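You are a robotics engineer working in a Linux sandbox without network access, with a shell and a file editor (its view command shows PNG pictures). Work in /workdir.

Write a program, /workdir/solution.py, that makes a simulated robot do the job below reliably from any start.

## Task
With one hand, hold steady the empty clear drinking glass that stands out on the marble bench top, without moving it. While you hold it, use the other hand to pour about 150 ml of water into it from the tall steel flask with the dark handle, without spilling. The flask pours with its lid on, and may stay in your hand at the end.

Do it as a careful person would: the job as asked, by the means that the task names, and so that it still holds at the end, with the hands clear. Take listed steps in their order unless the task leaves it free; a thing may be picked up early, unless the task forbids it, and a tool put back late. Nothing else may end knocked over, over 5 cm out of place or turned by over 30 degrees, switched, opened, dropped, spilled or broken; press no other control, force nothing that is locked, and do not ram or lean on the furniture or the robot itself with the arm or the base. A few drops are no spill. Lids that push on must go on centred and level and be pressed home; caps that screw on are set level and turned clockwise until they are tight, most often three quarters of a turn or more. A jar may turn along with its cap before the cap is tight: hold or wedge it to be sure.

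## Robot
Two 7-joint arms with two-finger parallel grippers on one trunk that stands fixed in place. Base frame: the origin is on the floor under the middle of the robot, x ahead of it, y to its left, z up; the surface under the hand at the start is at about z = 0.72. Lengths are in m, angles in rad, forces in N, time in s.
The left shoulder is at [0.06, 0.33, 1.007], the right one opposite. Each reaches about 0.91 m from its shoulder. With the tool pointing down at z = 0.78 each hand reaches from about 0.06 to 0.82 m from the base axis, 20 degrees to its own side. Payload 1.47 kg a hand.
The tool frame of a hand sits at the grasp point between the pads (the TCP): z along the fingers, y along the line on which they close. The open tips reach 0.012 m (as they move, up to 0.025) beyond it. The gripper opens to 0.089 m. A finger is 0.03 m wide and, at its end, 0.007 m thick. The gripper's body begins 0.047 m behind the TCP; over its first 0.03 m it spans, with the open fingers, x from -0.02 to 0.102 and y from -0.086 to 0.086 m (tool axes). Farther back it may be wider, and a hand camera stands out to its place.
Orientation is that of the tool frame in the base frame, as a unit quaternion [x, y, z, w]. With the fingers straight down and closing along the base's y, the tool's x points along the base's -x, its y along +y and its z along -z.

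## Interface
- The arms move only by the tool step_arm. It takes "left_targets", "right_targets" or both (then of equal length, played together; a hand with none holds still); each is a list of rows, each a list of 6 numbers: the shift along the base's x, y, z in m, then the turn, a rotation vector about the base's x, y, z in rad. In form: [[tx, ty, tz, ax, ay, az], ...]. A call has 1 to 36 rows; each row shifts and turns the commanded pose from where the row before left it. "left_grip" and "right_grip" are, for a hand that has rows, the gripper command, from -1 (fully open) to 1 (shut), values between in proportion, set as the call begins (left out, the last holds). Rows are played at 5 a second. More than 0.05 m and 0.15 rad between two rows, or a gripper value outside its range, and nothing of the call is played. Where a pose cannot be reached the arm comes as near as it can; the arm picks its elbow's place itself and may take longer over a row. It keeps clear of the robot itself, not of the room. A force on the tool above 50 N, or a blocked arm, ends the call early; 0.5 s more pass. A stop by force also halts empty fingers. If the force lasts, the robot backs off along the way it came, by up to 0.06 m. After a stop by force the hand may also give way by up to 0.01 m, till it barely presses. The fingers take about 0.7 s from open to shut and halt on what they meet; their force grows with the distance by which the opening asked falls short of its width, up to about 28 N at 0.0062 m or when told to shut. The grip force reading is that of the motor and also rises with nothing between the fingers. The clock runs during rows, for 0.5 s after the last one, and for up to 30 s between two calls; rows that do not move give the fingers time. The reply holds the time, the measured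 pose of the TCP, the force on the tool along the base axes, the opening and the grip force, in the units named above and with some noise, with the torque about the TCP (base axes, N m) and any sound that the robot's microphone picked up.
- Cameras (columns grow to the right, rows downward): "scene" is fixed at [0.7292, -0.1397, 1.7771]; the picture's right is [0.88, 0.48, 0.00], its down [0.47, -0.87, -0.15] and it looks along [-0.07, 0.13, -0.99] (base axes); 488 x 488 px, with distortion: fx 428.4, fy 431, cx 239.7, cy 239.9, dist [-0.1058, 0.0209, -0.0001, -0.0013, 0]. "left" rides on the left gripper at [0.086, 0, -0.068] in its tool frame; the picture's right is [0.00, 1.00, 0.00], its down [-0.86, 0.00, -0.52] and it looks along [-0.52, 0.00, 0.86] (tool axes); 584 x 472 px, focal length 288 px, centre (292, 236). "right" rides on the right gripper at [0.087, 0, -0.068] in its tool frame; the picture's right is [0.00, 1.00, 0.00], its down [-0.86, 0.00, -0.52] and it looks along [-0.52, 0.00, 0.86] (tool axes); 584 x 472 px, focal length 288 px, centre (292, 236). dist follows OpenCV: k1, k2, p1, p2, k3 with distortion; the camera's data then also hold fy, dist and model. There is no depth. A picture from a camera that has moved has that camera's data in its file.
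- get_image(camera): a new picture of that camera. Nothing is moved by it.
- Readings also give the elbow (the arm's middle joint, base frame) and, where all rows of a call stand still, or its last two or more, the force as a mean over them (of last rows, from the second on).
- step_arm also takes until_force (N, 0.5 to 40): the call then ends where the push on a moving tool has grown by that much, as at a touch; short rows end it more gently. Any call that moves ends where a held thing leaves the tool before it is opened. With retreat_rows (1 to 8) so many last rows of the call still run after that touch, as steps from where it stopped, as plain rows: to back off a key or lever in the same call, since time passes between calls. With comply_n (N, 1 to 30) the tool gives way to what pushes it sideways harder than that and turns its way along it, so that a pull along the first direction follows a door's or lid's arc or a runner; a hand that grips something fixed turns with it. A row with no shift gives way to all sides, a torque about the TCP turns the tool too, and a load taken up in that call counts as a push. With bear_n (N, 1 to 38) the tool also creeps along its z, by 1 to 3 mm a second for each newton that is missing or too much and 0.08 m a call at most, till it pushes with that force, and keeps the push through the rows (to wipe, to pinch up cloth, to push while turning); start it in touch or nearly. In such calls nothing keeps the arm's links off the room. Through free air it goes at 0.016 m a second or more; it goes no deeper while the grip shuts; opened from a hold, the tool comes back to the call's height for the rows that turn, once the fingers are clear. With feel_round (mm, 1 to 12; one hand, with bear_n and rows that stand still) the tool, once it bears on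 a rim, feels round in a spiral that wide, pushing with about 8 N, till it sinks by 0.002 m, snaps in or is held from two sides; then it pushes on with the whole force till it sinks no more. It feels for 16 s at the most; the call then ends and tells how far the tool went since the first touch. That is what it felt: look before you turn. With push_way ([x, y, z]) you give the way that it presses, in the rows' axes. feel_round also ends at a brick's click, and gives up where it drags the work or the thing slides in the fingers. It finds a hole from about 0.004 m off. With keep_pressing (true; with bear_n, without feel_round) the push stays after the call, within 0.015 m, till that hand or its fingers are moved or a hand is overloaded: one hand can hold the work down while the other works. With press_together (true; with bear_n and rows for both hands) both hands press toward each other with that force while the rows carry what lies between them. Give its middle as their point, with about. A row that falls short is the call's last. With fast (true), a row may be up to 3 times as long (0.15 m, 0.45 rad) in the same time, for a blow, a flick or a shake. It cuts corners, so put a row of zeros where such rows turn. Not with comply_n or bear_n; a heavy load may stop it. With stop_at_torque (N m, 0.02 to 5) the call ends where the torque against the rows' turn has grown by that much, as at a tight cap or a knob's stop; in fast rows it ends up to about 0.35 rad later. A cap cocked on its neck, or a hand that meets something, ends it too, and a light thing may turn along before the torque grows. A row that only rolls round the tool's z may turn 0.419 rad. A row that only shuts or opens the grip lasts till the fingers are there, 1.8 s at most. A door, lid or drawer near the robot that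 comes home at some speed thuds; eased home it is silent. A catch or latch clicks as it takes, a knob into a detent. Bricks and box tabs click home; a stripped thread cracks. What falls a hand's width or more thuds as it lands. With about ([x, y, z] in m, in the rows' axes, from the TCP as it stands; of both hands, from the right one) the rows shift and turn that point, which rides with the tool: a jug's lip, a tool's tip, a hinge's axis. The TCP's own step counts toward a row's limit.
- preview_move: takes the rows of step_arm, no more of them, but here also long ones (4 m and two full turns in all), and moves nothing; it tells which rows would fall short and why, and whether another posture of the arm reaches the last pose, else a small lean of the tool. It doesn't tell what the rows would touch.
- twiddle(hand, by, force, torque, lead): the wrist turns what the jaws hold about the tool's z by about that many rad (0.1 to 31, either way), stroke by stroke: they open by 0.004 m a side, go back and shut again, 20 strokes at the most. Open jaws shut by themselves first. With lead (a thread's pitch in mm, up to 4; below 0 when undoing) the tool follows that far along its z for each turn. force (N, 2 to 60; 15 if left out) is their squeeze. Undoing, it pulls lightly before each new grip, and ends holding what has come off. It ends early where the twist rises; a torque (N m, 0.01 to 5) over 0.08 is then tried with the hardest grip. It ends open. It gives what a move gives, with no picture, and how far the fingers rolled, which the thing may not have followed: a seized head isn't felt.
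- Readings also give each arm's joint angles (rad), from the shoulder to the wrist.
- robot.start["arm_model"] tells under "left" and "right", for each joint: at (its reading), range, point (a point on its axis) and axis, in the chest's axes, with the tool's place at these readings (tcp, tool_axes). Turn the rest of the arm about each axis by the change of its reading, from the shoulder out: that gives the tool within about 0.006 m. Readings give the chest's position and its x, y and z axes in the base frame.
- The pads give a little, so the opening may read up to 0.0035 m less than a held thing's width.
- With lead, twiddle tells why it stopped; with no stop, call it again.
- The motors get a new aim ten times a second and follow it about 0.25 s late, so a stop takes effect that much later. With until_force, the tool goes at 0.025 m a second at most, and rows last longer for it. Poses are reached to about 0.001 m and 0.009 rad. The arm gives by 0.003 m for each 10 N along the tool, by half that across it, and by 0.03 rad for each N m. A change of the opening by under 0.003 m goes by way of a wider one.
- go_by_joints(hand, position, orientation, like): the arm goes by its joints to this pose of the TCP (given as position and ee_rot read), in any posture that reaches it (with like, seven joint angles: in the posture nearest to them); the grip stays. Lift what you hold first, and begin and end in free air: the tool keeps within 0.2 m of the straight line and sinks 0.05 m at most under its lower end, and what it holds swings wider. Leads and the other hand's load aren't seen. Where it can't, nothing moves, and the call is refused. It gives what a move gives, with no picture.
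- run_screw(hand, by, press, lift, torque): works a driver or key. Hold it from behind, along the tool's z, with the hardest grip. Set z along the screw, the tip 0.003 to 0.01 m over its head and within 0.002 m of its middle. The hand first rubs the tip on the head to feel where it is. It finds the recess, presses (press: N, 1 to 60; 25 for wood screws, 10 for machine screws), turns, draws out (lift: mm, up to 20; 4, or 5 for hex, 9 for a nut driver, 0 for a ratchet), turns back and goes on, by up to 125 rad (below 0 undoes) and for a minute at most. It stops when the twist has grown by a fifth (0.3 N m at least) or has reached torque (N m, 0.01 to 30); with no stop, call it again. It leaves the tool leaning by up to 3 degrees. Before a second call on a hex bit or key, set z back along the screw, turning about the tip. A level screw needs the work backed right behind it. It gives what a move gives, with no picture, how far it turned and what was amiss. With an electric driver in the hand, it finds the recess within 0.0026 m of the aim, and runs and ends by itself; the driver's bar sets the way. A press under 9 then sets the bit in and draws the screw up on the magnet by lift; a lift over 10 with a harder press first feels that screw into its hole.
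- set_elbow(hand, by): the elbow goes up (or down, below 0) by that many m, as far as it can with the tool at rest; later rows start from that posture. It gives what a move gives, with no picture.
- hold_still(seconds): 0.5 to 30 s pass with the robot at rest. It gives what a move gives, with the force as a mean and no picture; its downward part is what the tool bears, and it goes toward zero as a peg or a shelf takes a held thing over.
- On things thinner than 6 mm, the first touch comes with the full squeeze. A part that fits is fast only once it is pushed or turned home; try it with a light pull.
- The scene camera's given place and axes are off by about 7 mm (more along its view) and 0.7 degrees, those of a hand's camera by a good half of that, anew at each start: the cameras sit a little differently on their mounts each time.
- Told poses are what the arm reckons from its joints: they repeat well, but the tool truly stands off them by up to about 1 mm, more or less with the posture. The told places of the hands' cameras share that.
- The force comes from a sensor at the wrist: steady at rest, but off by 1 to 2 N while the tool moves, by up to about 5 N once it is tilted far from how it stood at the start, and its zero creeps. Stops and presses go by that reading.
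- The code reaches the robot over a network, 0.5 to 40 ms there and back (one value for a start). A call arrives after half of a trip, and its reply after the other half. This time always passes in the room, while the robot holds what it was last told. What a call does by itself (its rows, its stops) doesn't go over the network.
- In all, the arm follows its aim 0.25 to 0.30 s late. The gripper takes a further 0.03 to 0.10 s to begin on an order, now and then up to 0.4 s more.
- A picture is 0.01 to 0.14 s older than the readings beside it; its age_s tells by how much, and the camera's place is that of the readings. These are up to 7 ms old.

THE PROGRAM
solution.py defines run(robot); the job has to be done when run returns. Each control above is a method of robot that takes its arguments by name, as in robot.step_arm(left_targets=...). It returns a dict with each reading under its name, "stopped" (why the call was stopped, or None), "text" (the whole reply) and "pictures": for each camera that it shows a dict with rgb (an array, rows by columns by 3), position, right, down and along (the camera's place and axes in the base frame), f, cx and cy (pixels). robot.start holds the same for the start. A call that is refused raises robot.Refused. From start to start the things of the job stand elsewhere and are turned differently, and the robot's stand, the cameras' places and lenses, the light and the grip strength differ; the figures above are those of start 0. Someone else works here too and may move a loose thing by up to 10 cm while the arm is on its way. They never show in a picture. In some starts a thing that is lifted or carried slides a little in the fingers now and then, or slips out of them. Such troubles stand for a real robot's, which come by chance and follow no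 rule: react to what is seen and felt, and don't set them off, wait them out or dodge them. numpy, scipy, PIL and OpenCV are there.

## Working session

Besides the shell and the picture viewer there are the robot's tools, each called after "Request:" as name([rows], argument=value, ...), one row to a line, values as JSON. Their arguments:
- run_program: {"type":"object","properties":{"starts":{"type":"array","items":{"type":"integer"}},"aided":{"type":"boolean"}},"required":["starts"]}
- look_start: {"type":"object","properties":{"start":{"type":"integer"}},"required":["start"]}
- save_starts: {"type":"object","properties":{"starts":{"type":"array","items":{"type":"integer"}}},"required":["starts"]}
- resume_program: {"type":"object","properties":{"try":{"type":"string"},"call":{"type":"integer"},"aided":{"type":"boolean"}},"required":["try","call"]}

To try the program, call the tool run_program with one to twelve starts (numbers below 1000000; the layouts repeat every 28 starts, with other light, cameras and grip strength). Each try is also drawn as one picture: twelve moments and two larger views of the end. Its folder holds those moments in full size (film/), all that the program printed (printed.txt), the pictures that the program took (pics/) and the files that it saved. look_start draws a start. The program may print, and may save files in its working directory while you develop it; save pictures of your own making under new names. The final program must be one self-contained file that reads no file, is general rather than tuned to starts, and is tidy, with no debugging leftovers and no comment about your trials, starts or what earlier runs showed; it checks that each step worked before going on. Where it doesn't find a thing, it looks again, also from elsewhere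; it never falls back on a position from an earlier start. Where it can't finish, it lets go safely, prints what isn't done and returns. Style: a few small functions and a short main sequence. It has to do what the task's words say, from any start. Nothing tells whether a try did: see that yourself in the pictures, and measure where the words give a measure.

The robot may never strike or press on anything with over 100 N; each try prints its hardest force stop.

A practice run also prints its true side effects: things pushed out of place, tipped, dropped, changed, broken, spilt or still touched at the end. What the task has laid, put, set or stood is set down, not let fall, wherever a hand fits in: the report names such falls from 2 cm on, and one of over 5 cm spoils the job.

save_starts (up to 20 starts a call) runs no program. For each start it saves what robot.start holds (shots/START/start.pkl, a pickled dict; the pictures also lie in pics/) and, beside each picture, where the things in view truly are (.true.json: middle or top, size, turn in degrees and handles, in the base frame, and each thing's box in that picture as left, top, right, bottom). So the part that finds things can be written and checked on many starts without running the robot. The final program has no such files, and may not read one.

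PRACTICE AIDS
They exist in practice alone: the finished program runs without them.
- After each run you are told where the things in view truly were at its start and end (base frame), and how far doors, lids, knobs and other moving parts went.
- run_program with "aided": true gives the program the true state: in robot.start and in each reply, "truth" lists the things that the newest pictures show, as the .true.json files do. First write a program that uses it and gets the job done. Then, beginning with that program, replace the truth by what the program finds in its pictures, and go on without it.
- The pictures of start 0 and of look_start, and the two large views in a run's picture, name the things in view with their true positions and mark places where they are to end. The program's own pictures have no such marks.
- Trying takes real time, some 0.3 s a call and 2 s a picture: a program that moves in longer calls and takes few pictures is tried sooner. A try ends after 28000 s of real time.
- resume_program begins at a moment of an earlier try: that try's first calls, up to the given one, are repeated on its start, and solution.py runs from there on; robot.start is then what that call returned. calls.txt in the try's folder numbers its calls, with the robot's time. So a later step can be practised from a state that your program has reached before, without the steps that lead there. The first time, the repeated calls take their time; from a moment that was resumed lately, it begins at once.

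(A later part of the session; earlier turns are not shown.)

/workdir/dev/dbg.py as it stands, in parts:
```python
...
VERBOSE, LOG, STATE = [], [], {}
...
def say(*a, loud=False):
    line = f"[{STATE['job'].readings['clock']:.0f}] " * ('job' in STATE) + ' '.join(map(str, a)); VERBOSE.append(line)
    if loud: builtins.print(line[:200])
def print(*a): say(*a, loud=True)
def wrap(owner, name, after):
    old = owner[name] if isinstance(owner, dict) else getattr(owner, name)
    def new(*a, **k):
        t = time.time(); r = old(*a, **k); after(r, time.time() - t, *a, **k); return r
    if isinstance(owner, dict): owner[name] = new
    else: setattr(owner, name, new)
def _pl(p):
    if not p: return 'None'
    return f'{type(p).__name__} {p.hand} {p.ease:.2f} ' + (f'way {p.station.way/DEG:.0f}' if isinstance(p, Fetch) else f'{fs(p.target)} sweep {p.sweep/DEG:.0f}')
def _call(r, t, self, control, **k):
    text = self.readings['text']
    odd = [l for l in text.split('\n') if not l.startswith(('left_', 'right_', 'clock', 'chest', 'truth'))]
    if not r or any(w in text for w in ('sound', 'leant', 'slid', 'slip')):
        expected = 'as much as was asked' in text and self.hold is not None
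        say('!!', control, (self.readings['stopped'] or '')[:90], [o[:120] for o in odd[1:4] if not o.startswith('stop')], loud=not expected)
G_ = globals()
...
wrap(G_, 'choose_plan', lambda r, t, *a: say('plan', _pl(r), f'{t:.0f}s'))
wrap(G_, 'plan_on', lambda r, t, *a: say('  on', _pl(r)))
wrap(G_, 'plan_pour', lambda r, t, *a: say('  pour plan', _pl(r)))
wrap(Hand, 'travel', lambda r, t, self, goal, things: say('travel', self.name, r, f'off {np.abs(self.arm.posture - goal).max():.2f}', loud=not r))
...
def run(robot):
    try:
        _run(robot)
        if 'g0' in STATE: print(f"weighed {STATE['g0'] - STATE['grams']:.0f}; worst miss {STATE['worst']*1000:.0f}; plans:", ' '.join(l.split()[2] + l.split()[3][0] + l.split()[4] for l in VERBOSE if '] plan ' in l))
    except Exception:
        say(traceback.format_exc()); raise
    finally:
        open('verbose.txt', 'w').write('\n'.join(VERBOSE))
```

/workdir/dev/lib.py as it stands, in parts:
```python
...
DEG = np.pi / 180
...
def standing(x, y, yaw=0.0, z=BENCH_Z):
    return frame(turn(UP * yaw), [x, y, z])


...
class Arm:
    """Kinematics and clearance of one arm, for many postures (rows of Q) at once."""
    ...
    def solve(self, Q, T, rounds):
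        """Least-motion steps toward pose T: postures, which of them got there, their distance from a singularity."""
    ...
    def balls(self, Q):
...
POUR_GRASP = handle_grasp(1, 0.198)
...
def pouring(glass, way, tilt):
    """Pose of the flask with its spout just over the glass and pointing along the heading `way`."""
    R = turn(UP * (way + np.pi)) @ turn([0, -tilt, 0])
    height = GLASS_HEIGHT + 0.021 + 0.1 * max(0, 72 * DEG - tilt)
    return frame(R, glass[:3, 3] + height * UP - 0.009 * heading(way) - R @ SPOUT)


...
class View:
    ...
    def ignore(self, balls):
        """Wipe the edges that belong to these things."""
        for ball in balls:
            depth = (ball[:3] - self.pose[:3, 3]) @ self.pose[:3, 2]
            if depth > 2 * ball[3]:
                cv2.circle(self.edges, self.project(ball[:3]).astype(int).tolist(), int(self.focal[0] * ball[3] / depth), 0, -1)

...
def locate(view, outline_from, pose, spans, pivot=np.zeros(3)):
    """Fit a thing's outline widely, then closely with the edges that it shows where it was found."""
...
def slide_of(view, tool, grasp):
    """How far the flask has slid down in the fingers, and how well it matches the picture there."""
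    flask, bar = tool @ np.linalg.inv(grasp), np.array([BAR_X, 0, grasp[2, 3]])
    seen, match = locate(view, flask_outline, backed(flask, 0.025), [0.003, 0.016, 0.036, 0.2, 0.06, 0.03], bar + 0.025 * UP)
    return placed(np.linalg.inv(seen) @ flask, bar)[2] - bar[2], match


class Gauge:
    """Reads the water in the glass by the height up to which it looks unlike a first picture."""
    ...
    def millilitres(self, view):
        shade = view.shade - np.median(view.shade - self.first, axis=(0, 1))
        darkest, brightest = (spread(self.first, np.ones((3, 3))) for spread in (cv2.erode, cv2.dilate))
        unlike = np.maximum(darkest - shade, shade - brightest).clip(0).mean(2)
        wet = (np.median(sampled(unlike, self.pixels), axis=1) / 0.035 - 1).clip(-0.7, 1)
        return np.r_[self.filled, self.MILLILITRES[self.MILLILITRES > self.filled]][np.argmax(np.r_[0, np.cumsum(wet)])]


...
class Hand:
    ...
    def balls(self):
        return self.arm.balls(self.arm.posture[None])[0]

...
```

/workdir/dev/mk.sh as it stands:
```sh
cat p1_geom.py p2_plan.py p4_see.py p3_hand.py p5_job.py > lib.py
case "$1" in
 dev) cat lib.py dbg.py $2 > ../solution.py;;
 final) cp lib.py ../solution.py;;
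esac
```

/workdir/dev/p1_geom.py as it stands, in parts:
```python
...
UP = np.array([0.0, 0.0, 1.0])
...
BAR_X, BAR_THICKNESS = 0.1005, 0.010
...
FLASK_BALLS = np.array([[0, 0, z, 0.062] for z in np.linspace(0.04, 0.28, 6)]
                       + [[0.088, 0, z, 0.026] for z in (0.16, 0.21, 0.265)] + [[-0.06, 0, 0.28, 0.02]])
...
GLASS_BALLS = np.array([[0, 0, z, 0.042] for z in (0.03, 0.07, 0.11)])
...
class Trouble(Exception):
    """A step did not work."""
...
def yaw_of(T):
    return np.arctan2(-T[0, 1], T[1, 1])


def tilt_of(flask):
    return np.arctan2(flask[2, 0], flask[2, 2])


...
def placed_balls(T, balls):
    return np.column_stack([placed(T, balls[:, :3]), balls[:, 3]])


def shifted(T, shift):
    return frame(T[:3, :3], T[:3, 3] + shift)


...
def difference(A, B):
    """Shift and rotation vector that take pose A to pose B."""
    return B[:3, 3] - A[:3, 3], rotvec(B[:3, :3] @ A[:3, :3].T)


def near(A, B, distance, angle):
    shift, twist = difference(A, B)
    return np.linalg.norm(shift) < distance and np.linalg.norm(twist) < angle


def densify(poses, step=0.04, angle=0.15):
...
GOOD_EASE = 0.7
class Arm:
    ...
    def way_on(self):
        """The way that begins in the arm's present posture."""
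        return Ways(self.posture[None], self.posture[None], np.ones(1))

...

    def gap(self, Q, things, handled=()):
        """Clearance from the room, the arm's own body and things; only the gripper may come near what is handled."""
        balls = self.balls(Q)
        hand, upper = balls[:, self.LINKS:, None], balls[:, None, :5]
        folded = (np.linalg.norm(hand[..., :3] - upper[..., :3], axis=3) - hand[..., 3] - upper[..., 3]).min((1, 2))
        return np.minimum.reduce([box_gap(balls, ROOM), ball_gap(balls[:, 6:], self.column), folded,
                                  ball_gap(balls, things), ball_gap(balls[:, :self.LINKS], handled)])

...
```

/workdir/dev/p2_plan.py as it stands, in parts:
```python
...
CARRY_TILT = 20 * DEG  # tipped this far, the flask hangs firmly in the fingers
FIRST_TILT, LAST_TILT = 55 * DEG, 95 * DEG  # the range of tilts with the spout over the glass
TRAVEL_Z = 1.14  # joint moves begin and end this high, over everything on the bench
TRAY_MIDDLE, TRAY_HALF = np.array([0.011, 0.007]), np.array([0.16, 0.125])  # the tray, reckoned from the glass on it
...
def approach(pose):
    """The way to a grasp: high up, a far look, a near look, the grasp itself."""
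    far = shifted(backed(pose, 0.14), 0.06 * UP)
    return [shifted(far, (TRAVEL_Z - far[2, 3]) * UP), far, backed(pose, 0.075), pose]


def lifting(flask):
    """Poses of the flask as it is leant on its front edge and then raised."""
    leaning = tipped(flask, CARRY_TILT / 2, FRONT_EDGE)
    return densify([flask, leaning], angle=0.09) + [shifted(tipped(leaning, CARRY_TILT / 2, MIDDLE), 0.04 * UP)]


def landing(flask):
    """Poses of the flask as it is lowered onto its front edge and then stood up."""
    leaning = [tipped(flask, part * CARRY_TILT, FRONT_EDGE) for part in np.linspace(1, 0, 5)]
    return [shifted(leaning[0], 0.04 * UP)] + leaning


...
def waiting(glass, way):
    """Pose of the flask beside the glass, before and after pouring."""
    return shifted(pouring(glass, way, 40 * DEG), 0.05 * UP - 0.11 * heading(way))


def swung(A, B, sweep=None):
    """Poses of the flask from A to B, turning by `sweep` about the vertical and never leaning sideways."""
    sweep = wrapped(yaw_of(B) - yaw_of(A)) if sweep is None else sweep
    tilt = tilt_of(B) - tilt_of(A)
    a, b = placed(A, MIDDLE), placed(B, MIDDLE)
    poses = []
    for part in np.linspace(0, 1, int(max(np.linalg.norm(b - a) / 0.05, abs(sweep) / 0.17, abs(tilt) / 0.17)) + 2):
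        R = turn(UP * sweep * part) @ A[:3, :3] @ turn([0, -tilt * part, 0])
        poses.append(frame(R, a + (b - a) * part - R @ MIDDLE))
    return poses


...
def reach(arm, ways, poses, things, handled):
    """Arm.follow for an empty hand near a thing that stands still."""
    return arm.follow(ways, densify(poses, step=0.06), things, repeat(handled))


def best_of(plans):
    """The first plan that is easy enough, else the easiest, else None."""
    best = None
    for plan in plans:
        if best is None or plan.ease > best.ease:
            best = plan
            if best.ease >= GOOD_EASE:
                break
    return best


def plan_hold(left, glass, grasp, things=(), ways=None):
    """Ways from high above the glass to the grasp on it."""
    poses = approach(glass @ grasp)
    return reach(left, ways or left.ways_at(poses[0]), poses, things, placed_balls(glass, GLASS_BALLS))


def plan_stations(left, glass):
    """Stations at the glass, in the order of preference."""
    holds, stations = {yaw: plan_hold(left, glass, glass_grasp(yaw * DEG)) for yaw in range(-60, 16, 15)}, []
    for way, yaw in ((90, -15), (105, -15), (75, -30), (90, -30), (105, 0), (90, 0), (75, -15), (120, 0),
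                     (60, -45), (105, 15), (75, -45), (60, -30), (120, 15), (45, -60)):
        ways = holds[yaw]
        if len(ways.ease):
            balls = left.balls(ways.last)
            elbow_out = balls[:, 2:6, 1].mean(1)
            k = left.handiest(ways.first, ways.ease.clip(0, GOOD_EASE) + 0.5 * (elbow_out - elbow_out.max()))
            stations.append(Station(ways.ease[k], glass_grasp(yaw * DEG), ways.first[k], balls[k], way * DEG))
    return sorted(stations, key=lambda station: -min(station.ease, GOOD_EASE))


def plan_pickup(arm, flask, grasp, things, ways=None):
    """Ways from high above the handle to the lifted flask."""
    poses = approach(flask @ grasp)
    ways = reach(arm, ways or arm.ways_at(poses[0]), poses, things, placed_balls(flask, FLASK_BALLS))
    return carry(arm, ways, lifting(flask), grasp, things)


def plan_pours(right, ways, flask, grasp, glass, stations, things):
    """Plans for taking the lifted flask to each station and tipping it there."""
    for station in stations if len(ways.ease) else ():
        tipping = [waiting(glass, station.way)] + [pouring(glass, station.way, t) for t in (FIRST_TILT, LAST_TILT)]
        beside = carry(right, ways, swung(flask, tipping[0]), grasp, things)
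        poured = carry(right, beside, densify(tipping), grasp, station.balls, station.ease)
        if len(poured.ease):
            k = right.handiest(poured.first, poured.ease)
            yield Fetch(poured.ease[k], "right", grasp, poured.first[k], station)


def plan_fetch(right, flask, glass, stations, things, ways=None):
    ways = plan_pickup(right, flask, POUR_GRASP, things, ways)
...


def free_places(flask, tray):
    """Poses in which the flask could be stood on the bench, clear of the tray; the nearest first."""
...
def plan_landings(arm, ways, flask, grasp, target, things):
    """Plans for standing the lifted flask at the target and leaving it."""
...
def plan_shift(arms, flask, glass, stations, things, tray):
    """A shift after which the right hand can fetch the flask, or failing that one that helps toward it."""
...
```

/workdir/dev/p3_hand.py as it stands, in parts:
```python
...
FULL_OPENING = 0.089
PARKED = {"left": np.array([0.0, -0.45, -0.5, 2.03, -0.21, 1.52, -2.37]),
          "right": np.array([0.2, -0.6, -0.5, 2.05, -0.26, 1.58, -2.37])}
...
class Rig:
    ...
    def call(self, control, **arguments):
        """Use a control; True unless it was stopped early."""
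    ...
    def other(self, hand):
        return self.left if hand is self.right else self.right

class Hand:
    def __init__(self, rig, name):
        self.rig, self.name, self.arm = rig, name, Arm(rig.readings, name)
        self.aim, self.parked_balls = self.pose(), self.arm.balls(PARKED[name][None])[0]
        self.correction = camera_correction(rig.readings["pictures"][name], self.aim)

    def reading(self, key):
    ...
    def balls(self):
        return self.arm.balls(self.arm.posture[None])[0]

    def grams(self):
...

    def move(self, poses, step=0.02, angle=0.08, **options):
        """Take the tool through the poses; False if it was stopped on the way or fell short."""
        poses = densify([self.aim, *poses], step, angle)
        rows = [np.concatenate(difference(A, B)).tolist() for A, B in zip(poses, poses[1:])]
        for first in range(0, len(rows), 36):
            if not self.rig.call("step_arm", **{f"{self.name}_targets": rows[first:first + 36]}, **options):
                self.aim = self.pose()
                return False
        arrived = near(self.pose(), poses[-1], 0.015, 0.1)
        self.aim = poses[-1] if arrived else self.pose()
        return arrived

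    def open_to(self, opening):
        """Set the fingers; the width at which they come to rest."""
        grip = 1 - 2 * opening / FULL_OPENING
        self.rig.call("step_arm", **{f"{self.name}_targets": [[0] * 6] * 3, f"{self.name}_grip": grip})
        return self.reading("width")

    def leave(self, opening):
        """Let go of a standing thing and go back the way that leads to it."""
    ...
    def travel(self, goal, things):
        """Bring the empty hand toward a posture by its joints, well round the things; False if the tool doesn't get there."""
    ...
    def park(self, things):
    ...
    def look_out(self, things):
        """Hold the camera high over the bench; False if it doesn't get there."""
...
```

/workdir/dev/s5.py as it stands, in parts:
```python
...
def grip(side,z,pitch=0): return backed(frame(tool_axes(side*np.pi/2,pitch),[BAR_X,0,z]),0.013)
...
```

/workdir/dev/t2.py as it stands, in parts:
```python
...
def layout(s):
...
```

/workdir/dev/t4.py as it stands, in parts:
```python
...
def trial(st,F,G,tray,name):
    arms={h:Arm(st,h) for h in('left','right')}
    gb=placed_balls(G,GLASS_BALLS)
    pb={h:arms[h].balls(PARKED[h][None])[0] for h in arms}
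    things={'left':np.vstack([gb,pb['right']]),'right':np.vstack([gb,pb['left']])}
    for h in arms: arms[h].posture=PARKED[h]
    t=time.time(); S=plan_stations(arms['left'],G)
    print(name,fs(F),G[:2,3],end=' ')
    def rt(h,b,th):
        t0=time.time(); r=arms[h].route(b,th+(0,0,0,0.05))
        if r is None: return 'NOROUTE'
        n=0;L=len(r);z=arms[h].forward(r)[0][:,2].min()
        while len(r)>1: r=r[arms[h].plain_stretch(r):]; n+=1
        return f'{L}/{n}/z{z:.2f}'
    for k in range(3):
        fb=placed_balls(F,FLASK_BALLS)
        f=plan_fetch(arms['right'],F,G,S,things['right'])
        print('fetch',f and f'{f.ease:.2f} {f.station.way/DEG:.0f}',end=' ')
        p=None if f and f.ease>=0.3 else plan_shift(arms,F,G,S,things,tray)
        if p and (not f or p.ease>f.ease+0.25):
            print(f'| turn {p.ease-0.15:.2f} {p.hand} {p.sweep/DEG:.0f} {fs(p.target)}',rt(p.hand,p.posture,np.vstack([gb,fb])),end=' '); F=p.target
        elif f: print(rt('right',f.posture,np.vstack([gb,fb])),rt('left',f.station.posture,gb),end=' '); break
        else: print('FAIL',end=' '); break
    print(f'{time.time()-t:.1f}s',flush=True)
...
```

```bash
cd /workdir/dev; export OMP_NUM_THREADS=1; cat > t16.py <<'E'
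from t2 import *
st,F,G=layout(0); A={h:Arm(st,h) for h in('left','right')}
np.set_printoptions(precision=3)
ql=np.array([0.92,1.43,-1.03,1.09,2.53,0.29,1.65]); b=A['left'].balls(ql[None])[0]
def show(tag,qr):
    a=A['right'].balls(np.array([qr]))[0]
    D=np.linalg.norm(a[:,None,:3]-b[:,:3],axis=2)-a[:,None,3]-b[:,3]
    print(tag,[(int(k//len(b)),int(k%len(b)),round(float(D.ravel()[k]),3)) for k in np.argsort(D.ravel())[:6]])
Q=np.array([[0.97,1.34,-1.11,1.41,0.53,-0.51,-0.31]])
G=standing(0.854,0.08,0,0.724)
for t in range(55,96,5):
    Q=A['right'].solve(Q,pouring(G,90*DEG,t*DEG)@POUR_GRASP,10)[0]; show(t,Q[0])
for q in ([0.95,1.3,-0.97,1.25,0.83,-0.46,-1.03],[0.93,1.28,-0.91,1.21,0.9,-0.46,-1.19],[0.94,1.29,-0.94,1.2,0.93,-0.44,-1.21],[0.92,1.27,-0.88,1.15,1.01,-0.44,-1.37],[0.92,1.3,-0.9,1.06,1.18,-0.41,-1.61]): show('real',q)
print(b[:12]); print(A['right'].balls(Q)[0][:12])
E
python t16.py
```

```text
55 [(4, 4, 0.038), (5, 5, 0.04), (4, 5, 0.054), (5, 4, 0.058), (6, 6, 0.059), (5, 6, 0.06)]
60 [(4, 4, 0.031), (5, 5, 0.035), (4, 5, 0.05), (5, 4, 0.051), (6, 6, 0.054), (5, 6, 0.056)]
65 [(4, 4, 0.024), (5, 5, 0.028), (5, 4, 0.044), (4, 5, 0.045), (6, 6, 0.048), (6, 5, 0.052)]
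70 [(4, 4, 0.017), (5, 5, 0.022), (5, 4, 0.037), (4, 5, 0.04), (6, 6, 0.042), (6, 5, 0.045)]
75 [(4, 4, 0.012), (5, 5, 0.017), (5, 4, 0.03), (6, 6, 0.036), (6, 5, 0.037), (4, 5, 0.039)]
80 [(4, 4, 0.009), (5, 5, 0.013), (5, 4, 0.022), (6, 5, 0.03), (6, 6, 0.032), (4, 5, 0.039)]
85 [(4, 4, 0.007), (5, 5, 0.009), (5, 4, 0.016), (6, 5, 0.022), (6, 6, 0.027), (10, 9, 0.036)]
90 [(4, 4, 0.005), (5, 5, 0.005), (5, 4, 0.009), (6, 5, 0.016), (6, 6, 0.023), (10, 9, 0.032)]
95 [(5, 5, 0.002), (4, 4, 0.004), (5, 4, 0.004), (6, 5, 0.009), (6, 6, 0.019), (9, 9, 0.025)]
real [(9, 9, 0.015), (5, 5, 0.028), (6, 6, 0.032), (6, 5, 0.034), (5, 4, 0.039), (4, 4, 0.041)]
real [(9, 9, 0.001), (5, 5, 0.029), (6, 6, 0.03), (6, 5, 0.031), (9, 8, 0.036), (5, 4, 0.04)]
real [(9, 9, -0.002), (5, 5, 0.027), (6, 6, 0.028), (6, 5, 0.028), (5, 4, 0.036), (9, 8, 0.037)]
real [(9, 9, -0.017), (6, 5, 0.024), (6, 6, 0.025), (5, 5, 0.028), (9, 8, 0.031), (5, 4, 0.036)]
real [(9, 9, -0.033), (6, 5, 0.013), (6, 6, 0.016), (5, 5, 0.02), (9, 8, 0.027), (5, 4, 0.028)]
[[0.148 0.214 1.028 0.06 ]
 [0.236 0.099 1.048 0.06 ]
 [0.259 0.105 0.983 0.06 ]
 [0.291 0.144 1.064 0.06 ]
 [0.334 0.07  1.07  0.055]
 [0.389 0.063 1.022 0.055]
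 [0.44  0.06  0.986 0.05 ]
 [0.493 0.075 0.9   0.045]
 [0.583 0.078 0.867 0.05 ]
 [0.618 0.061 0.948 0.05 ]
 [0.627 0.14  0.922 0.052]
 [0.668 0.129 0.902 0.045]]
[[ 0.129 -0.202  1.025  0.06 ]
 [ 0.198 -0.074  1.043  0.06 ]
 [ 0.242 -0.091  0.992  0.06 ]
 [ 0.247 -0.107  1.086  0.06 ]
 [ 0.292 -0.034  1.085  0.055]
 [ 0.359 -0.04   1.055  0.055]
 [ 0.418 -0.046  1.035  0.05 ]
 [ 0.5   -0.088  1.08   0.045]
 [ 0.594 -0.099  1.068  0.05 ]
 [ 0.594 -0.054  0.99   0.05 ]
 [ 0.594 -0.005  1.059  0.052]
 [ 0.641 -0.005  1.059  0.045]]
```

```bash
cd /workdir/dev; export OMP_NUM_THREADS=1 OPENBLAS_NUM_THREADS=1; python - <<'E'
def sub(path, old, new):
    s=open(path).read(); assert s.count(old)==1,(path,old,s.count(old)); open(path,'w').write(s.replace(old,new))
# ---- p1
sub('p1_geom.py','''    def gap(self, Q, things, handled=()):''','''    def berth(self, Q):
        """The arm's balls with the room that the robot keeps between its two arms."""
        balls = self.balls(Q)
        balls[:, :self.LINKS, 3] += 0.02
        return balls

    def gap(self, Q, things, handled=()):''')
# ---- p2
sub('p2_plan.py','FIRST_TILT, LAST_TILT = 55 * DEG, 95 * DEG','FIRST_TILT, LAST_TILT = 55 * DEG, 92 * DEG')
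sub('p2_plan.py','MIDDLE), 0.04 * UP)]','MIDDLE), 0.06 * UP)]')
sub('p2_plan.py','[shifted(leaning[0], 0.04 * UP)]','[shifted(leaning[0], 0.06 * UP)]')
sub('p2_plan.py','''def best_of(plans):''','''def best_of(plans, enough=GOOD_EASE):''')
sub('p2_plan.py','''best.ease >= GOOD_EASE:''','''best.ease >= enough:''')
sub('p2_plan.py','''            balls = left.balls(ways.last)
''','''            balls = left.berth(ways.last)
''')
sub('p2_plan.py','0.5 * (elbow_out - elbow_out.max())','1.5 * (elbow_out - elbow_out.max())')
sub('p2_plan.py','''def swung(A, B''','''def tipping(glass, way):
    return [waiting(glass, way), pouring(glass, way, FIRST_TILT), pouring(glass, way, LAST_TILT)]


def swung(A, B''')
sub('p2_plan.py','''        tipping = [waiting(glass, station.way)] + [pouring(glass, station.way, t) for t in (FIRST_TILT, LAST_TILT)]
        beside = carry(right, ways, swung(flask, tipping[0]), grasp, things)
        poured = carry(right, beside, densify(tipping), grasp, station.balls, station.ease)
''','''        beside = carry(right, ways, swung(flask, waiting(glass, station.way)), grasp, things)
        poured = carry(right, beside, densify(tipping(glass, station.way)), grasp, station.balls, station.ease)
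''')
# ---- p3
sub('p3_hand.py','''self.arm.balls(PARKED[name][None])[0]''','''self.arm.berth(PARKED[name][None])[0]''')
sub('p3_hand.py','''        return self.arm.balls(self.arm.posture[None])[0]
''','''        return self.arm.berth(self.arm.posture[None])[0]
''')
s=open('p3_hand.py').read()
a,b=s.index('    def move('),s.index('    def open_to')
s=s[:a]+'''    def rows(self, poses):
        return {f"{self.name}_targets": [np.concatenate(difference(A, B)).tolist() for A, B in zip([self.aim, *poses], poses)]}

    def can_follow(self, poses):
        return "fall short" not in self.rig.robot.preview_move(**self.rows(poses))["text"]

    def move(self, poses, step=0.02, angle=0.08, **options):
        """Take the tool through the poses; False if it was stopped on the way or fell short."""
        poses = densify([self.aim, *poses], step, angle)
        for first in range(1, len(poses), 36):
            part = poses[first:first + 36]
            free = self.rig.call("step_arm", **self.rows(part), **options)
            on_aim = free and "out of reach" not in self.rig.readings["text"] and near(self.pose(), part[-1], 0.015, 0.1)
            self.aim = part[-1] if on_aim else self.pose()
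            if not (free and near(self.aim, part[-1], 0.005, 0.03)):
                return False
        return True

'''+s[b:]
open('p3_hand.py','w').write(s)
E
cat > p5_job.py <<'E'


# ---------------------------------------------------------------- the job

WANTED, TOO_LITTLE = 150, 130  # ml
HANDLE_OPENING, GLASS_SQUEEZE = 0.034, 0.0623
MOST_SLIDE = 0.018  # held higher up than this, the tipped flask prises the fingers open
READY_TILT = 72 * DEG  # no water comes yet
ATTEMPTS = 6

# Balls that cover the flask wherever it may stand.
ANYWHERE = np.array([[x, y, 0.9, 0.09] for x in np.arange(0.5, 0.95, 0.1) for y in np.arange(-0.45, 0.3, 0.1)])


class Thing:
    """The flask or the glass: how it is told in pictures, and where it was last seen."""

    SPANS = (0.045, 0.04, 0.018, 0.008)  # how far off it may be at each stop of the approach

    def __init__(self, name, shape, search, outline, turning, least_matches):
        self.name, self.shape, self.search, self.outline = name, shape, search, outline
        self.turning, self.least_matches = turning, least_matches
        self.pose, self.lost = None, True

    def balls(self):
        return self.shape[:0] if self.pose is None else placed_balls(self.pose, self.shape)

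    def spot(self, view, within):
        """Search the whole bench; True if the thing is there, no farther than `within` from its last place."""
        pose, match = self.search(view)
        found = match > 0.8 and (self.pose is None or near(pose, self.pose, within, np.inf))
        if found:
            self.pose, self.lost = pose, False
        return found

    def confirm(self, view, stop):
        """Measure the thing from a stop of the approach; False if it isn't where it should be."""
        span = self.SPANS[stop]
        pose, match = locate(view, self.outline, self.pose, [span, span, 0.002, 0, 0, self.turning * span], np.array([0.05, 0, 0]))
        self.lost = match < self.least_matches[stop]
        if not self.lost:
            self.pose = standing(*pose[:2, 3], yaw_of(pose), self.pose[2, 3])
        return not self.lost


class Hold:
    """The flask in a hand."""

    def __init__(self, hand, flask, grasp):
        self.hand, self.flask, self.home = hand, flask, flask.pose
        self.taken = self.grasp = grasp

    def move(self, flasks, **options):
        arrived = self.hand.move([flask @ self.grasp for flask in flasks], **options)
        self.flask.pose = self.hand.aim @ np.linalg.inv(self.grasp)
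        return arrived

    def carry(self, flasks, **options):
        if not self.move(flasks, **options):
            raise Trouble("the flask was held up on its way")

    def measure(self):
        """Allow for a slide of the flask in the fingers; False after a long slide or with a loose grip."""
        slide, match = slide_of(self.hand.rig.view(self.hand.name), self.hand.pose(), self.taken)
        if abs(self.taken[2, 3] + slide - self.grasp[2, 3]) > 0.004:
            self.grasp = shifted(self.taken, slide * UP)
            self.flask.pose = self.hand.aim @ np.linalg.inv(self.grasp)
        return slide < MOST_SLIDE and match > 0.55 and abs(self.hand.reading("width") - BAR_THICKNESS) < 0.003

    def check(self):
        if not self.measure():
            raise Trouble("the flask has slipped in the fingers")


class Job(Rig):
    """The robot with what it knows and holds."""

    def __init__(self, robot):
        super().__init__(robot)
        self.flask = Thing("flask", FLASK_BALLS, search_flask, flask_outline, 7, (0.8, 0.8, 0.8, 0.7))
        self.glass = Thing("glass", GLASS_BALLS, search_glass, glass_outline, 0, (None, 0.72, 0.55, 0.45))
        self.tray, self.hold, self.steadying, self.poured = None, None, False, 0.0

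    def things(self):
        return np.vstack([self.flask.balls(), self.glass.balls()])

    def obstacles(self, hand, handled):
        """The other arm and the other thing."""
        return np.vstack([self.other(hand).balls(), (self.glass if handled is self.flask else self.flask).balls()])

    def survey(self, thing, camera="scene", within=np.inf):
        """Search a new picture for the thing, leaving out what the arms and the flask show."""
        view = self.view(camera)
        for arm in self.arms.values():
            view.ignore(arm.balls(arm.posture[None])[0])
        if thing is self.glass:
            view.ignore(self.flask.balls())
        return thing.spot(view, within)


def find(job, thing):
    """Look for a lost thing from above with the empty hands out of the way, then with their cameras."""
    if not thing.lost:
        return
    hands = [hand for hand in job.hands.values() if not (job.hold and job.hold.hand is hand)]
    things = np.vstack([job.things(), ANYWHERE])
    for hand in hands:
        hand.park(things)
    if not (job.survey(thing) or any(hand.look_out(things) and job.survey(thing, hand.name) for hand in hands)):
        raise Trouble(f"the {thing.name} is not to be seen")


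def close_in(job, hand, thing, grasp):
    """Go from high above a thing to the grasp, measuring it at each stop; if that fails, back out and return False."""
    stops = []
    for stop in (1, 2, 3):
        stops.append(hand.aim)
        poses = approach(thing.pose @ grasp)[stop:]
        if not len(reach(hand.arm, hand.arm.way_on(), [hand.aim, *poses], job.obstacles(hand, thing), thing.balls()).ease):
            break
        thing.lost = not hand.move(poses[:1], step=0.01, until_force=4)
        if thing.lost or not thing.confirm(job.view(hand.name), stop):
            break
    else:
        return True
    if not hand.move(stops[::-1]):
        raise Trouble(f"the {hand.name} hand did not come clear")
    return False


def choose_plan(job, stations):
    """A fetch if it is easy enough, else the easier of a fetch and a shift."""
    flask, glass = job.flask.pose, job.glass.pose
    things = {name: np.vstack([job.glass.balls(), job.other(hand).parked_balls]) for name, hand in job.hands.items()}
    fetch = plan_fetch(job.right.arm, flask, glass, stations, things["right"])
    shift = None if fetch and fetch.ease > 0.3 else plan_shift(job.arms, flask, glass, stations, things, job.tray)
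    if not (fetch or shift):
        raise Trouble("the flask's handle is out of reach")
    return shift if shift and (not fetch or shift.ease > fetch.ease + 0.25) else fetch


def holds_up(onward, plan):
    """Whether a plan, made anew from the posture that the arm has taken, is not much harder than it was."""
    return onward is not None and onward.ease > 0.35 * min(plan.ease, GOOD_EASE)


def plan_onward(job, plan, stations):
    arm, flask, things = job.arms[plan.hand], job.flask.pose, job.obstacles(job.hands[plan.hand], job.flask)
    if isinstance(plan, Fetch):
        return plan_fetch(arm, flask, job.glass.pose, stations, things, arm.way_on())
    ways = plan_pickup(arm, flask, plan.grasp, things, arm.way_on())
    return best_of(plan_landings(arm, ways, lifting(flask)[-1], plan.grasp, plan.target, things))


def take_flask(job, hand, grasp):
    """Take the flask by its handle and lift it; False if it wasn't there."""
    hand.open_to(HANDLE_OPENING)
    if not close_in(job, hand, job.flask, grasp):
        return False
    if abs(hand.open_to(0) - BAR_THICKNESS) > 0.003:
        job.flask.lost = True
        hand.leave(HANDLE_OPENING)
        return False
    job.hold = Hold(hand, job.flask, grasp)
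    job.hold.move(lifting(job.flask.pose), step=0.01, angle=0.04)
    return True


def stand_flask(job, plan):
    """Take the flask to the plan's target, lower it till it touches, stand it up and leave it."""
    hold, (above, touching, *rising) = job.hold, landing(plan.target)
    hold.measure()
    hold.carry(swung(job.flask.pose, above, plan.sweep))
    hold.measure()
    if hold.move([shifted(touching, 0.02 * UP), shifted(touching, -0.04 * UP)], step=0.004, until_force=4):
        raise Trouble("the flask did not touch the bench")
    drop = job.flask.pose[2, 3] - touching[2, 3]
    hold.move([shifted(pose, drop * UP) for pose in rising], step=0.01, angle=0.04)
    job.hold, job.flask.pose = None, plan.target
    hold.hand.leave(HANDLE_OPENING)


def fetch_flask(job):
    """Get the flask into the right hand, ready to pour; where its handle is badly placed, stand it anew first."""
    for _ in range(2 * ATTEMPTS):
        find(job, job.flask)
        find(job, job.glass)
        if job.tray is None:
            job.tray = job.glass.pose[:2, 3] + TRAY_MIDDLE
        stations = plan_stations(job.left.arm, job.glass.pose)
        plan = choose_plan(job, stations)
        hand = job.hands[plan.hand]
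        job.other(hand).park(job.things())
        if hand.travel(plan.posture, job.things()) and job.flask.confirm(job.view(hand.name), 0):
            onward = plan_onward(job, plan, stations)
            if holds_up(onward, plan) and take_flask(job, hand, plan.grasp):
                if isinstance(plan, Fetch):
                    return job.hold.check()
                stand_flask(job, onward)
    raise Trouble("the flask could not be fetched")


def pours_from_here(job, stations):
    arm = job.right.arm
    return plan_pours(arm, arm.way_on(), job.flask.pose, job.hold.grasp, job.glass.pose, stations, job.obstacles(job.right, job.flask))


def reach_glass(job, plan):
    """Bring the open left hand round the glass; False if it doesn't get there or would be in the flask's way."""
    left, station = job.left, plan.station
    left.open_to(FULL_OPENING)
    if not left.travel(station.posture, job.things()):
        return False
    ways = plan_hold(left.arm, job.glass.pose, station.grasp, job.flask.balls(), left.arm.way_on())
    stations = [station._replace(ease=ease, balls=balls) for ease, balls in zip(ways.ease, left.arm.berth(ways.last))]
    return holds_up(best_of(pours_from_here(job, stations)), plan) and close_in(job, left, job.glass, station.grasp)


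def free_way(job, station):
    """A heading for the spout in which the flask can be tipped beside the left arm as it stands, or None."""
    stations = [station._replace(ease=1, balls=job.left.balls(), way=station.way + change * DEG) for change in (0, 15, -15, 30, -30)]
    for plan in sorted(pours_from_here(job, stations), key=lambda plan: -min(plan.ease, 0.4)):
        if job.right.can_follow([flask @ job.hold.grasp for flask in tipping(job.glass.pose, plan.station.way)]):
            return plan.station.way
    job.left.arm.missed.append(station.posture)
    return None


def release_glass(job):
    job.steadying = False
    job.left.leave(FULL_OPENING)


def hold_glass(job):
    """Bring the flask beside the glass and take hold of the glass; returns the heading in which to pour."""
    glass = job.glass
    job.survey(glass, within=0.15)
    for _ in range(ATTEMPTS):
        find(job, glass)
        plan = best_of(pours_from_here(job, plan_stations(job.left.arm, glass.pose)))
        if not plan:
            break
        job.hold.carry(swung(job.flask.pose, waiting(glass.pose, plan.station.way)))
        job.hold.check()
        if reach_glass(job, plan):
            job.steadying = True
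            glass.lost = job.left.open_to(GLASS_SQUEEZE) < GLASS_SQUEEZE + 0.002
            way = free_way(job, plan.station) if not glass.lost and glass.confirm(job.view("left"), 3) else None
            if way is not None:
                return way
            release_glass(job)
    raise Trouble("the glass could not be held")


def trickle(job, tip):
    """Tip the flask on by ever smaller steps, each when the level has come to rest, till the glass has enough."""
    gauge, totals = Gauge(job.view("left"), job.glass.pose, job.poured), [job.right.grams() + job.poured]

    def measure():
        """Take the level that is seen, unless the flask's weight belies it; returns how much has come."""
        before, grams, seen = job.poured, job.right.grams(), gauge.millilitres(job.view("left"))
        weighed = np.median(totals) - grams
        job.poured = seen if abs(seen - weighed) < 65 else max(0, weighed)
        totals.append(grams + job.poured)
        return job.poured - before

    tilt, flowing = READY_TILT, False
    while job.poured < WANTED - 3 and tilt < LAST_TILT:
        job.hold.check()
        if not flowing:
            tilt += np.clip((WANTED + 5 - job.poured) / 70, 0.2, 1.5) * DEG
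            tip(tilt)
        flowing = measure() > 5
    tip(READY_TILT)
    measure()
    if job.poured < TOO_LITTLE:
        raise Trouble("too little water came")


def pour(job, way):
    """Bring the spout over the glass, pour, and take the flask back."""
    def tip(tilt):
        job.hold.carry([pouring(job.glass.pose, way, tilt)], step=0.01, angle=0.04)

    job.hold.carry(swung(job.flask.pose, waiting(job.glass.pose, way)))
    try:
        for tilt in (FIRST_TILT, READY_TILT):
            job.hold.check()
            tip(tilt)
        trickle(job, tip)
    finally:
        back = [pouring(job.glass.pose, way, tilt) for tilt in (READY_TILT, FIRST_TILT) if tilt < tilt_of(job.flask.pose)]
        job.hold.move(back + [waiting(job.glass.pose, way)], step=0.01, angle=0.05)


def let_go(job):
    """Leave the glass, and stand the flask where it was taken from or else on a free place."""
    if job.steadying:
        release_glass(job)
    hold = job.hold
    if hold and hold.hand.reading("width") < BAR_THICKNESS / 2:
        job.hold, job.flask.lost = None, True
        hold.hand.leave(HANDLE_OPENING)
    elif hold:
        arm, flask, things = hold.hand.arm, job.flask.pose, job.obstacles(hold.hand, job.flask)
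        plan = best_of((plan for target in [hold.home, *free_places(hold.home, job.tray)]
                        for plan in plan_landings(arm, arm.way_on(), flask, hold.grasp, target, things)), enough=0.3)
        if not plan:
            raise Trouble("there is no place for the flask, which stays in the hand")
        stand_flask(job, plan)


def attempt(step, job):
    try:
        step(job)
    except Trouble as trouble:
        print(f"Trouble: {trouble}.")


def fill_glass(job):
    fetch_flask(job)
    pour(job, hold_glass(job))


def run(robot):
    job = Job(robot)
    for _ in range(ATTEMPTS):
        if job.poured < TOO_LITTLE and not job.hold:
            attempt(fill_glass, job)
        attempt(let_go, job)
    print(f"{'Done' if job.poured >= TOO_LITTLE else 'Not done'}: the glass holds about {job.poured:.0f} ml.")
E
python - <<'E'
s=open('/workdir/dev/dbg.py').read()
s=s.replace("wrap(G_, 'plan_on',","wrap(G_, 'plan_onward',")
s=s.replace("wrap(G_, 'plan_pour', lambda r, t, *a: say('  pour plan', _pl(r)))","wrap(G_, 'holds_up', lambda r, t, a, b: say('  holds up', r, _pl(a), 'was', _pl(b)))\nwrap(G_, 'free_way', lambda r, t, job, st: say('free way', r and round(r / DEG), 'planned', round(st.way / DEG), loud=r != st.way))\nwrap(Hand, 'can_follow', lambda r, t, *a: r or say('preview refused', loud=True))\nwrap(G_, 'stand_flask', lambda r, t, job, p: say('stood', _pl(p)))\nwrap(G_, 'close_in', lambda r, t, job, h, th, g: r or say('backed out', th.name, th.lost, loud=True))")
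s=s.replace("if not r or any(w in text for w in ('sound', 'leant', 'slid', 'slip')):","if not r or any(w in text for w in ('sound', 'leant', 'slid', 'slip', 'out of reach')):")
s=s.replace("""        if 'g0' in STATE: print(f"weighed {STATE['g0'] - STATE['grams']:.0f}; worst""","""        if 'g0' in STATE: builtins.print(f"weighed {STATE['g0'] - STATE['grams']:.0f}; worst""")
open('/workdir/dev/dbg.py','w').write(s)
s=open('/workdir/dev/t4.py').read()
s=s.replace("arms[h].balls(PARKED","arms[h].berth(PARKED")
open('/workdir/dev/t4.py','w').write(s)
E
sh mk.sh dev; (python t4.py 0 > o0.txt & python t4.py 1 > o1.txt; wait); cat o0.txt o1.txt | sort -n | cut -c1-170
```

```text
0 (0.75,-0.15,-107) [0.85 0.08] fetch 0.86 90 56/2/z1.12 60/3/z1.10 0.6s
1 (0.62,-0.19,31) [0.74 0.04] fetch None | turn 0.79 left -46 (0.50,-0.20,-15) 52/2/z1.10 fetch 0.90 120 56/4/z1.03 34/2/z1.10 1.9s
2 (0.77,-0.17,-148) [0.79 0.13] fetch 0.73 105 79/3/z1.03 29/2/z1.10 0.6s
3 (0.68,-0.25,-64) [0.69 0.01] fetch 0.86 105 53/3/z1.05 57/3/z1.00 0.8s
4 (0.68,-0.29,-177) [0.51 0.08] fetch 0.35 90 85/2/z1.13 50/2/z1.10 0.9s
5 (0.55,-0.13,-6) [0.55 0.08] fetch 0.20 120 | turn 0.70 right -9 (0.58,-0.12,-15) 32/1/z1.13 fetch 0.70 120 33/1/z1.13 49/2/z1.10 1.5s
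6 (0.63,-0.18,114) [0.64 0.08] fetch None | turn 0.61 right 51 (0.50,-0.28,165) 58/2/z1.13 fetch 0.61 90 87/2/z1.12 31/2/z1.10 2.8s
7 (0.67,-0.23,-72) [0.74 0.07] fetch 0.90 120 57/4/z1.05 32/2/z1.10 0.7s
8 (0.68,-0.31,128) [ 0.74 -0.07] fetch None | turn 0.73 right 37 (0.58,-0.36,165) 41/2/z1.11 fetch 0.73 75 85/2/z1.13 51/3/z1.10 1.6s
9 (0.78,-0.27,55) [0.61 0.03] fetch None | turn 0.87 right -70 (0.42,-0.36,-15) 77/3/z1.03 fetch 0.73 105 65/4/z1.03 35/2/z1.10 3.0s
10 (0.56,-0.33,44) [0.54 0.08] fetch None | turn 0.70 left -59 (0.50,-0.20,-15) 52/2/z1.10 fetch 0.86 120 26/1/z1.13 49/2/z1.10 2.2s
11 (0.62,-0.16,156) [0.72 0.08] fetch None | turn 0.73 right 9 (0.58,-0.36,165) 34/2/z1.09 fetch 0.63 90 77/3/z1.09 30/2/z1.10 3.5s
12 (0.82,-0.17,55) [0.72 0.08] fetch None | turn 0.20 left -70 (0.50,-0.20,-15) 56/3/z1.10 fetch 0.81 120 56/4/z1.03 30/2/z1.10 6.9s
13 (0.62,-0.27,-133) [ 0.74 -0.04] fetch 0.82 90 64/3/z1.13 33/2/z1.10 0.5s
14 (0.61,-0.24,55) [0.61 0.03] fetch None | turn 0.71 left -70 (0.42,-0.28,-15) 58/3/z1.08 fetch 0.76 120 21/1/z1.13 60/3/z1.00 3.1s
15 (0.60,-0.15,-53) [0.78 0.08] fetch 0.86 105 58/4/z1.06 49/3/z1.10 0.7s
16 (0.69,-0.24,41) [0.69 0.04] fetch None | turn 0.75 left -56 (0.50,-0.20,-15) 46/2/z1.10 fetch 0.75 105 67/4/z1.05 36/2/z1.10 2.3s
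17 (0.72,-0.22,-71) [0.8  0.08] fetch 0.57 105 59/2/z1.13 35/2/z1.10 0.7s
18 (0.62,-0.29,-176) [0.57 0.08] fetch 0.74 90 89/2/z1.13 33/2/z1.10 0.5s
19 (0.61,-0.25,-87) [0.77 0.03] fetch 0.19 105 | turn 0.58 right -3 (0.66,-0.28,-90) 69/2/z1.12 fetch 0.57 90 71/3/z1.13 51/3/z1.10 1.9s
20 (0.82,-0.13,116) [0.62 0.13] fetch None | turn 0.75 right 49 (0.58,-0.36,165) 53/2/z1.13 fetch 0.75 90 84/2/z1.13 40/2/z1.10 2.7s
21 (0.66,-0.33,-74) [ 0.74 -0.12] fetch 0.45 75 61/2/z1.13 103/3/z1.08 0.9s
22 (0.67,-0.29,154) [0.69 0.06] fetch None | turn 0.53 right 11 (0.50,-0.44,165) 20/1/z1.13 fetch 0.52 120 93/2/z1.13 27/2/z1.10 32.3s
23 (0.76,-0.13,171) [0.6  0.08] fetch None | turn 0.72 right 9 (0.58,-0.28,-180) 33/1/z1.13 fetch 0.72 75 87/2/z1.13 80/1/z1.10 3.3s
24 (0.64,-0.32,-74) [0.67 0.03] fetch 0.69 105 61/2/z1.13 37/2/z1.10 0.8s
25 (0.64,-0.21,137) [0.69 0.06] fetch None | turn 0.61 right 43 (0.66,-0.28,-180) 32/1/z1.12 fetch 0.61 90 77/2/z1.13 29/2/z1.10 4.7s
26 (0.64,-0.26,-64) [0.78 0.08] fetch 0.87 105 56/4/z1.04 49/3/z1.10 0.8s
27 (0.73,-0.24,114) [0.78 0.03] fetch None | turn 0.74 right 51 (0.58,-0.36,165) 54/2/z1.13 fetch 0.71 75 82/3/z1.10 51/3/z1.10 1.9s
```

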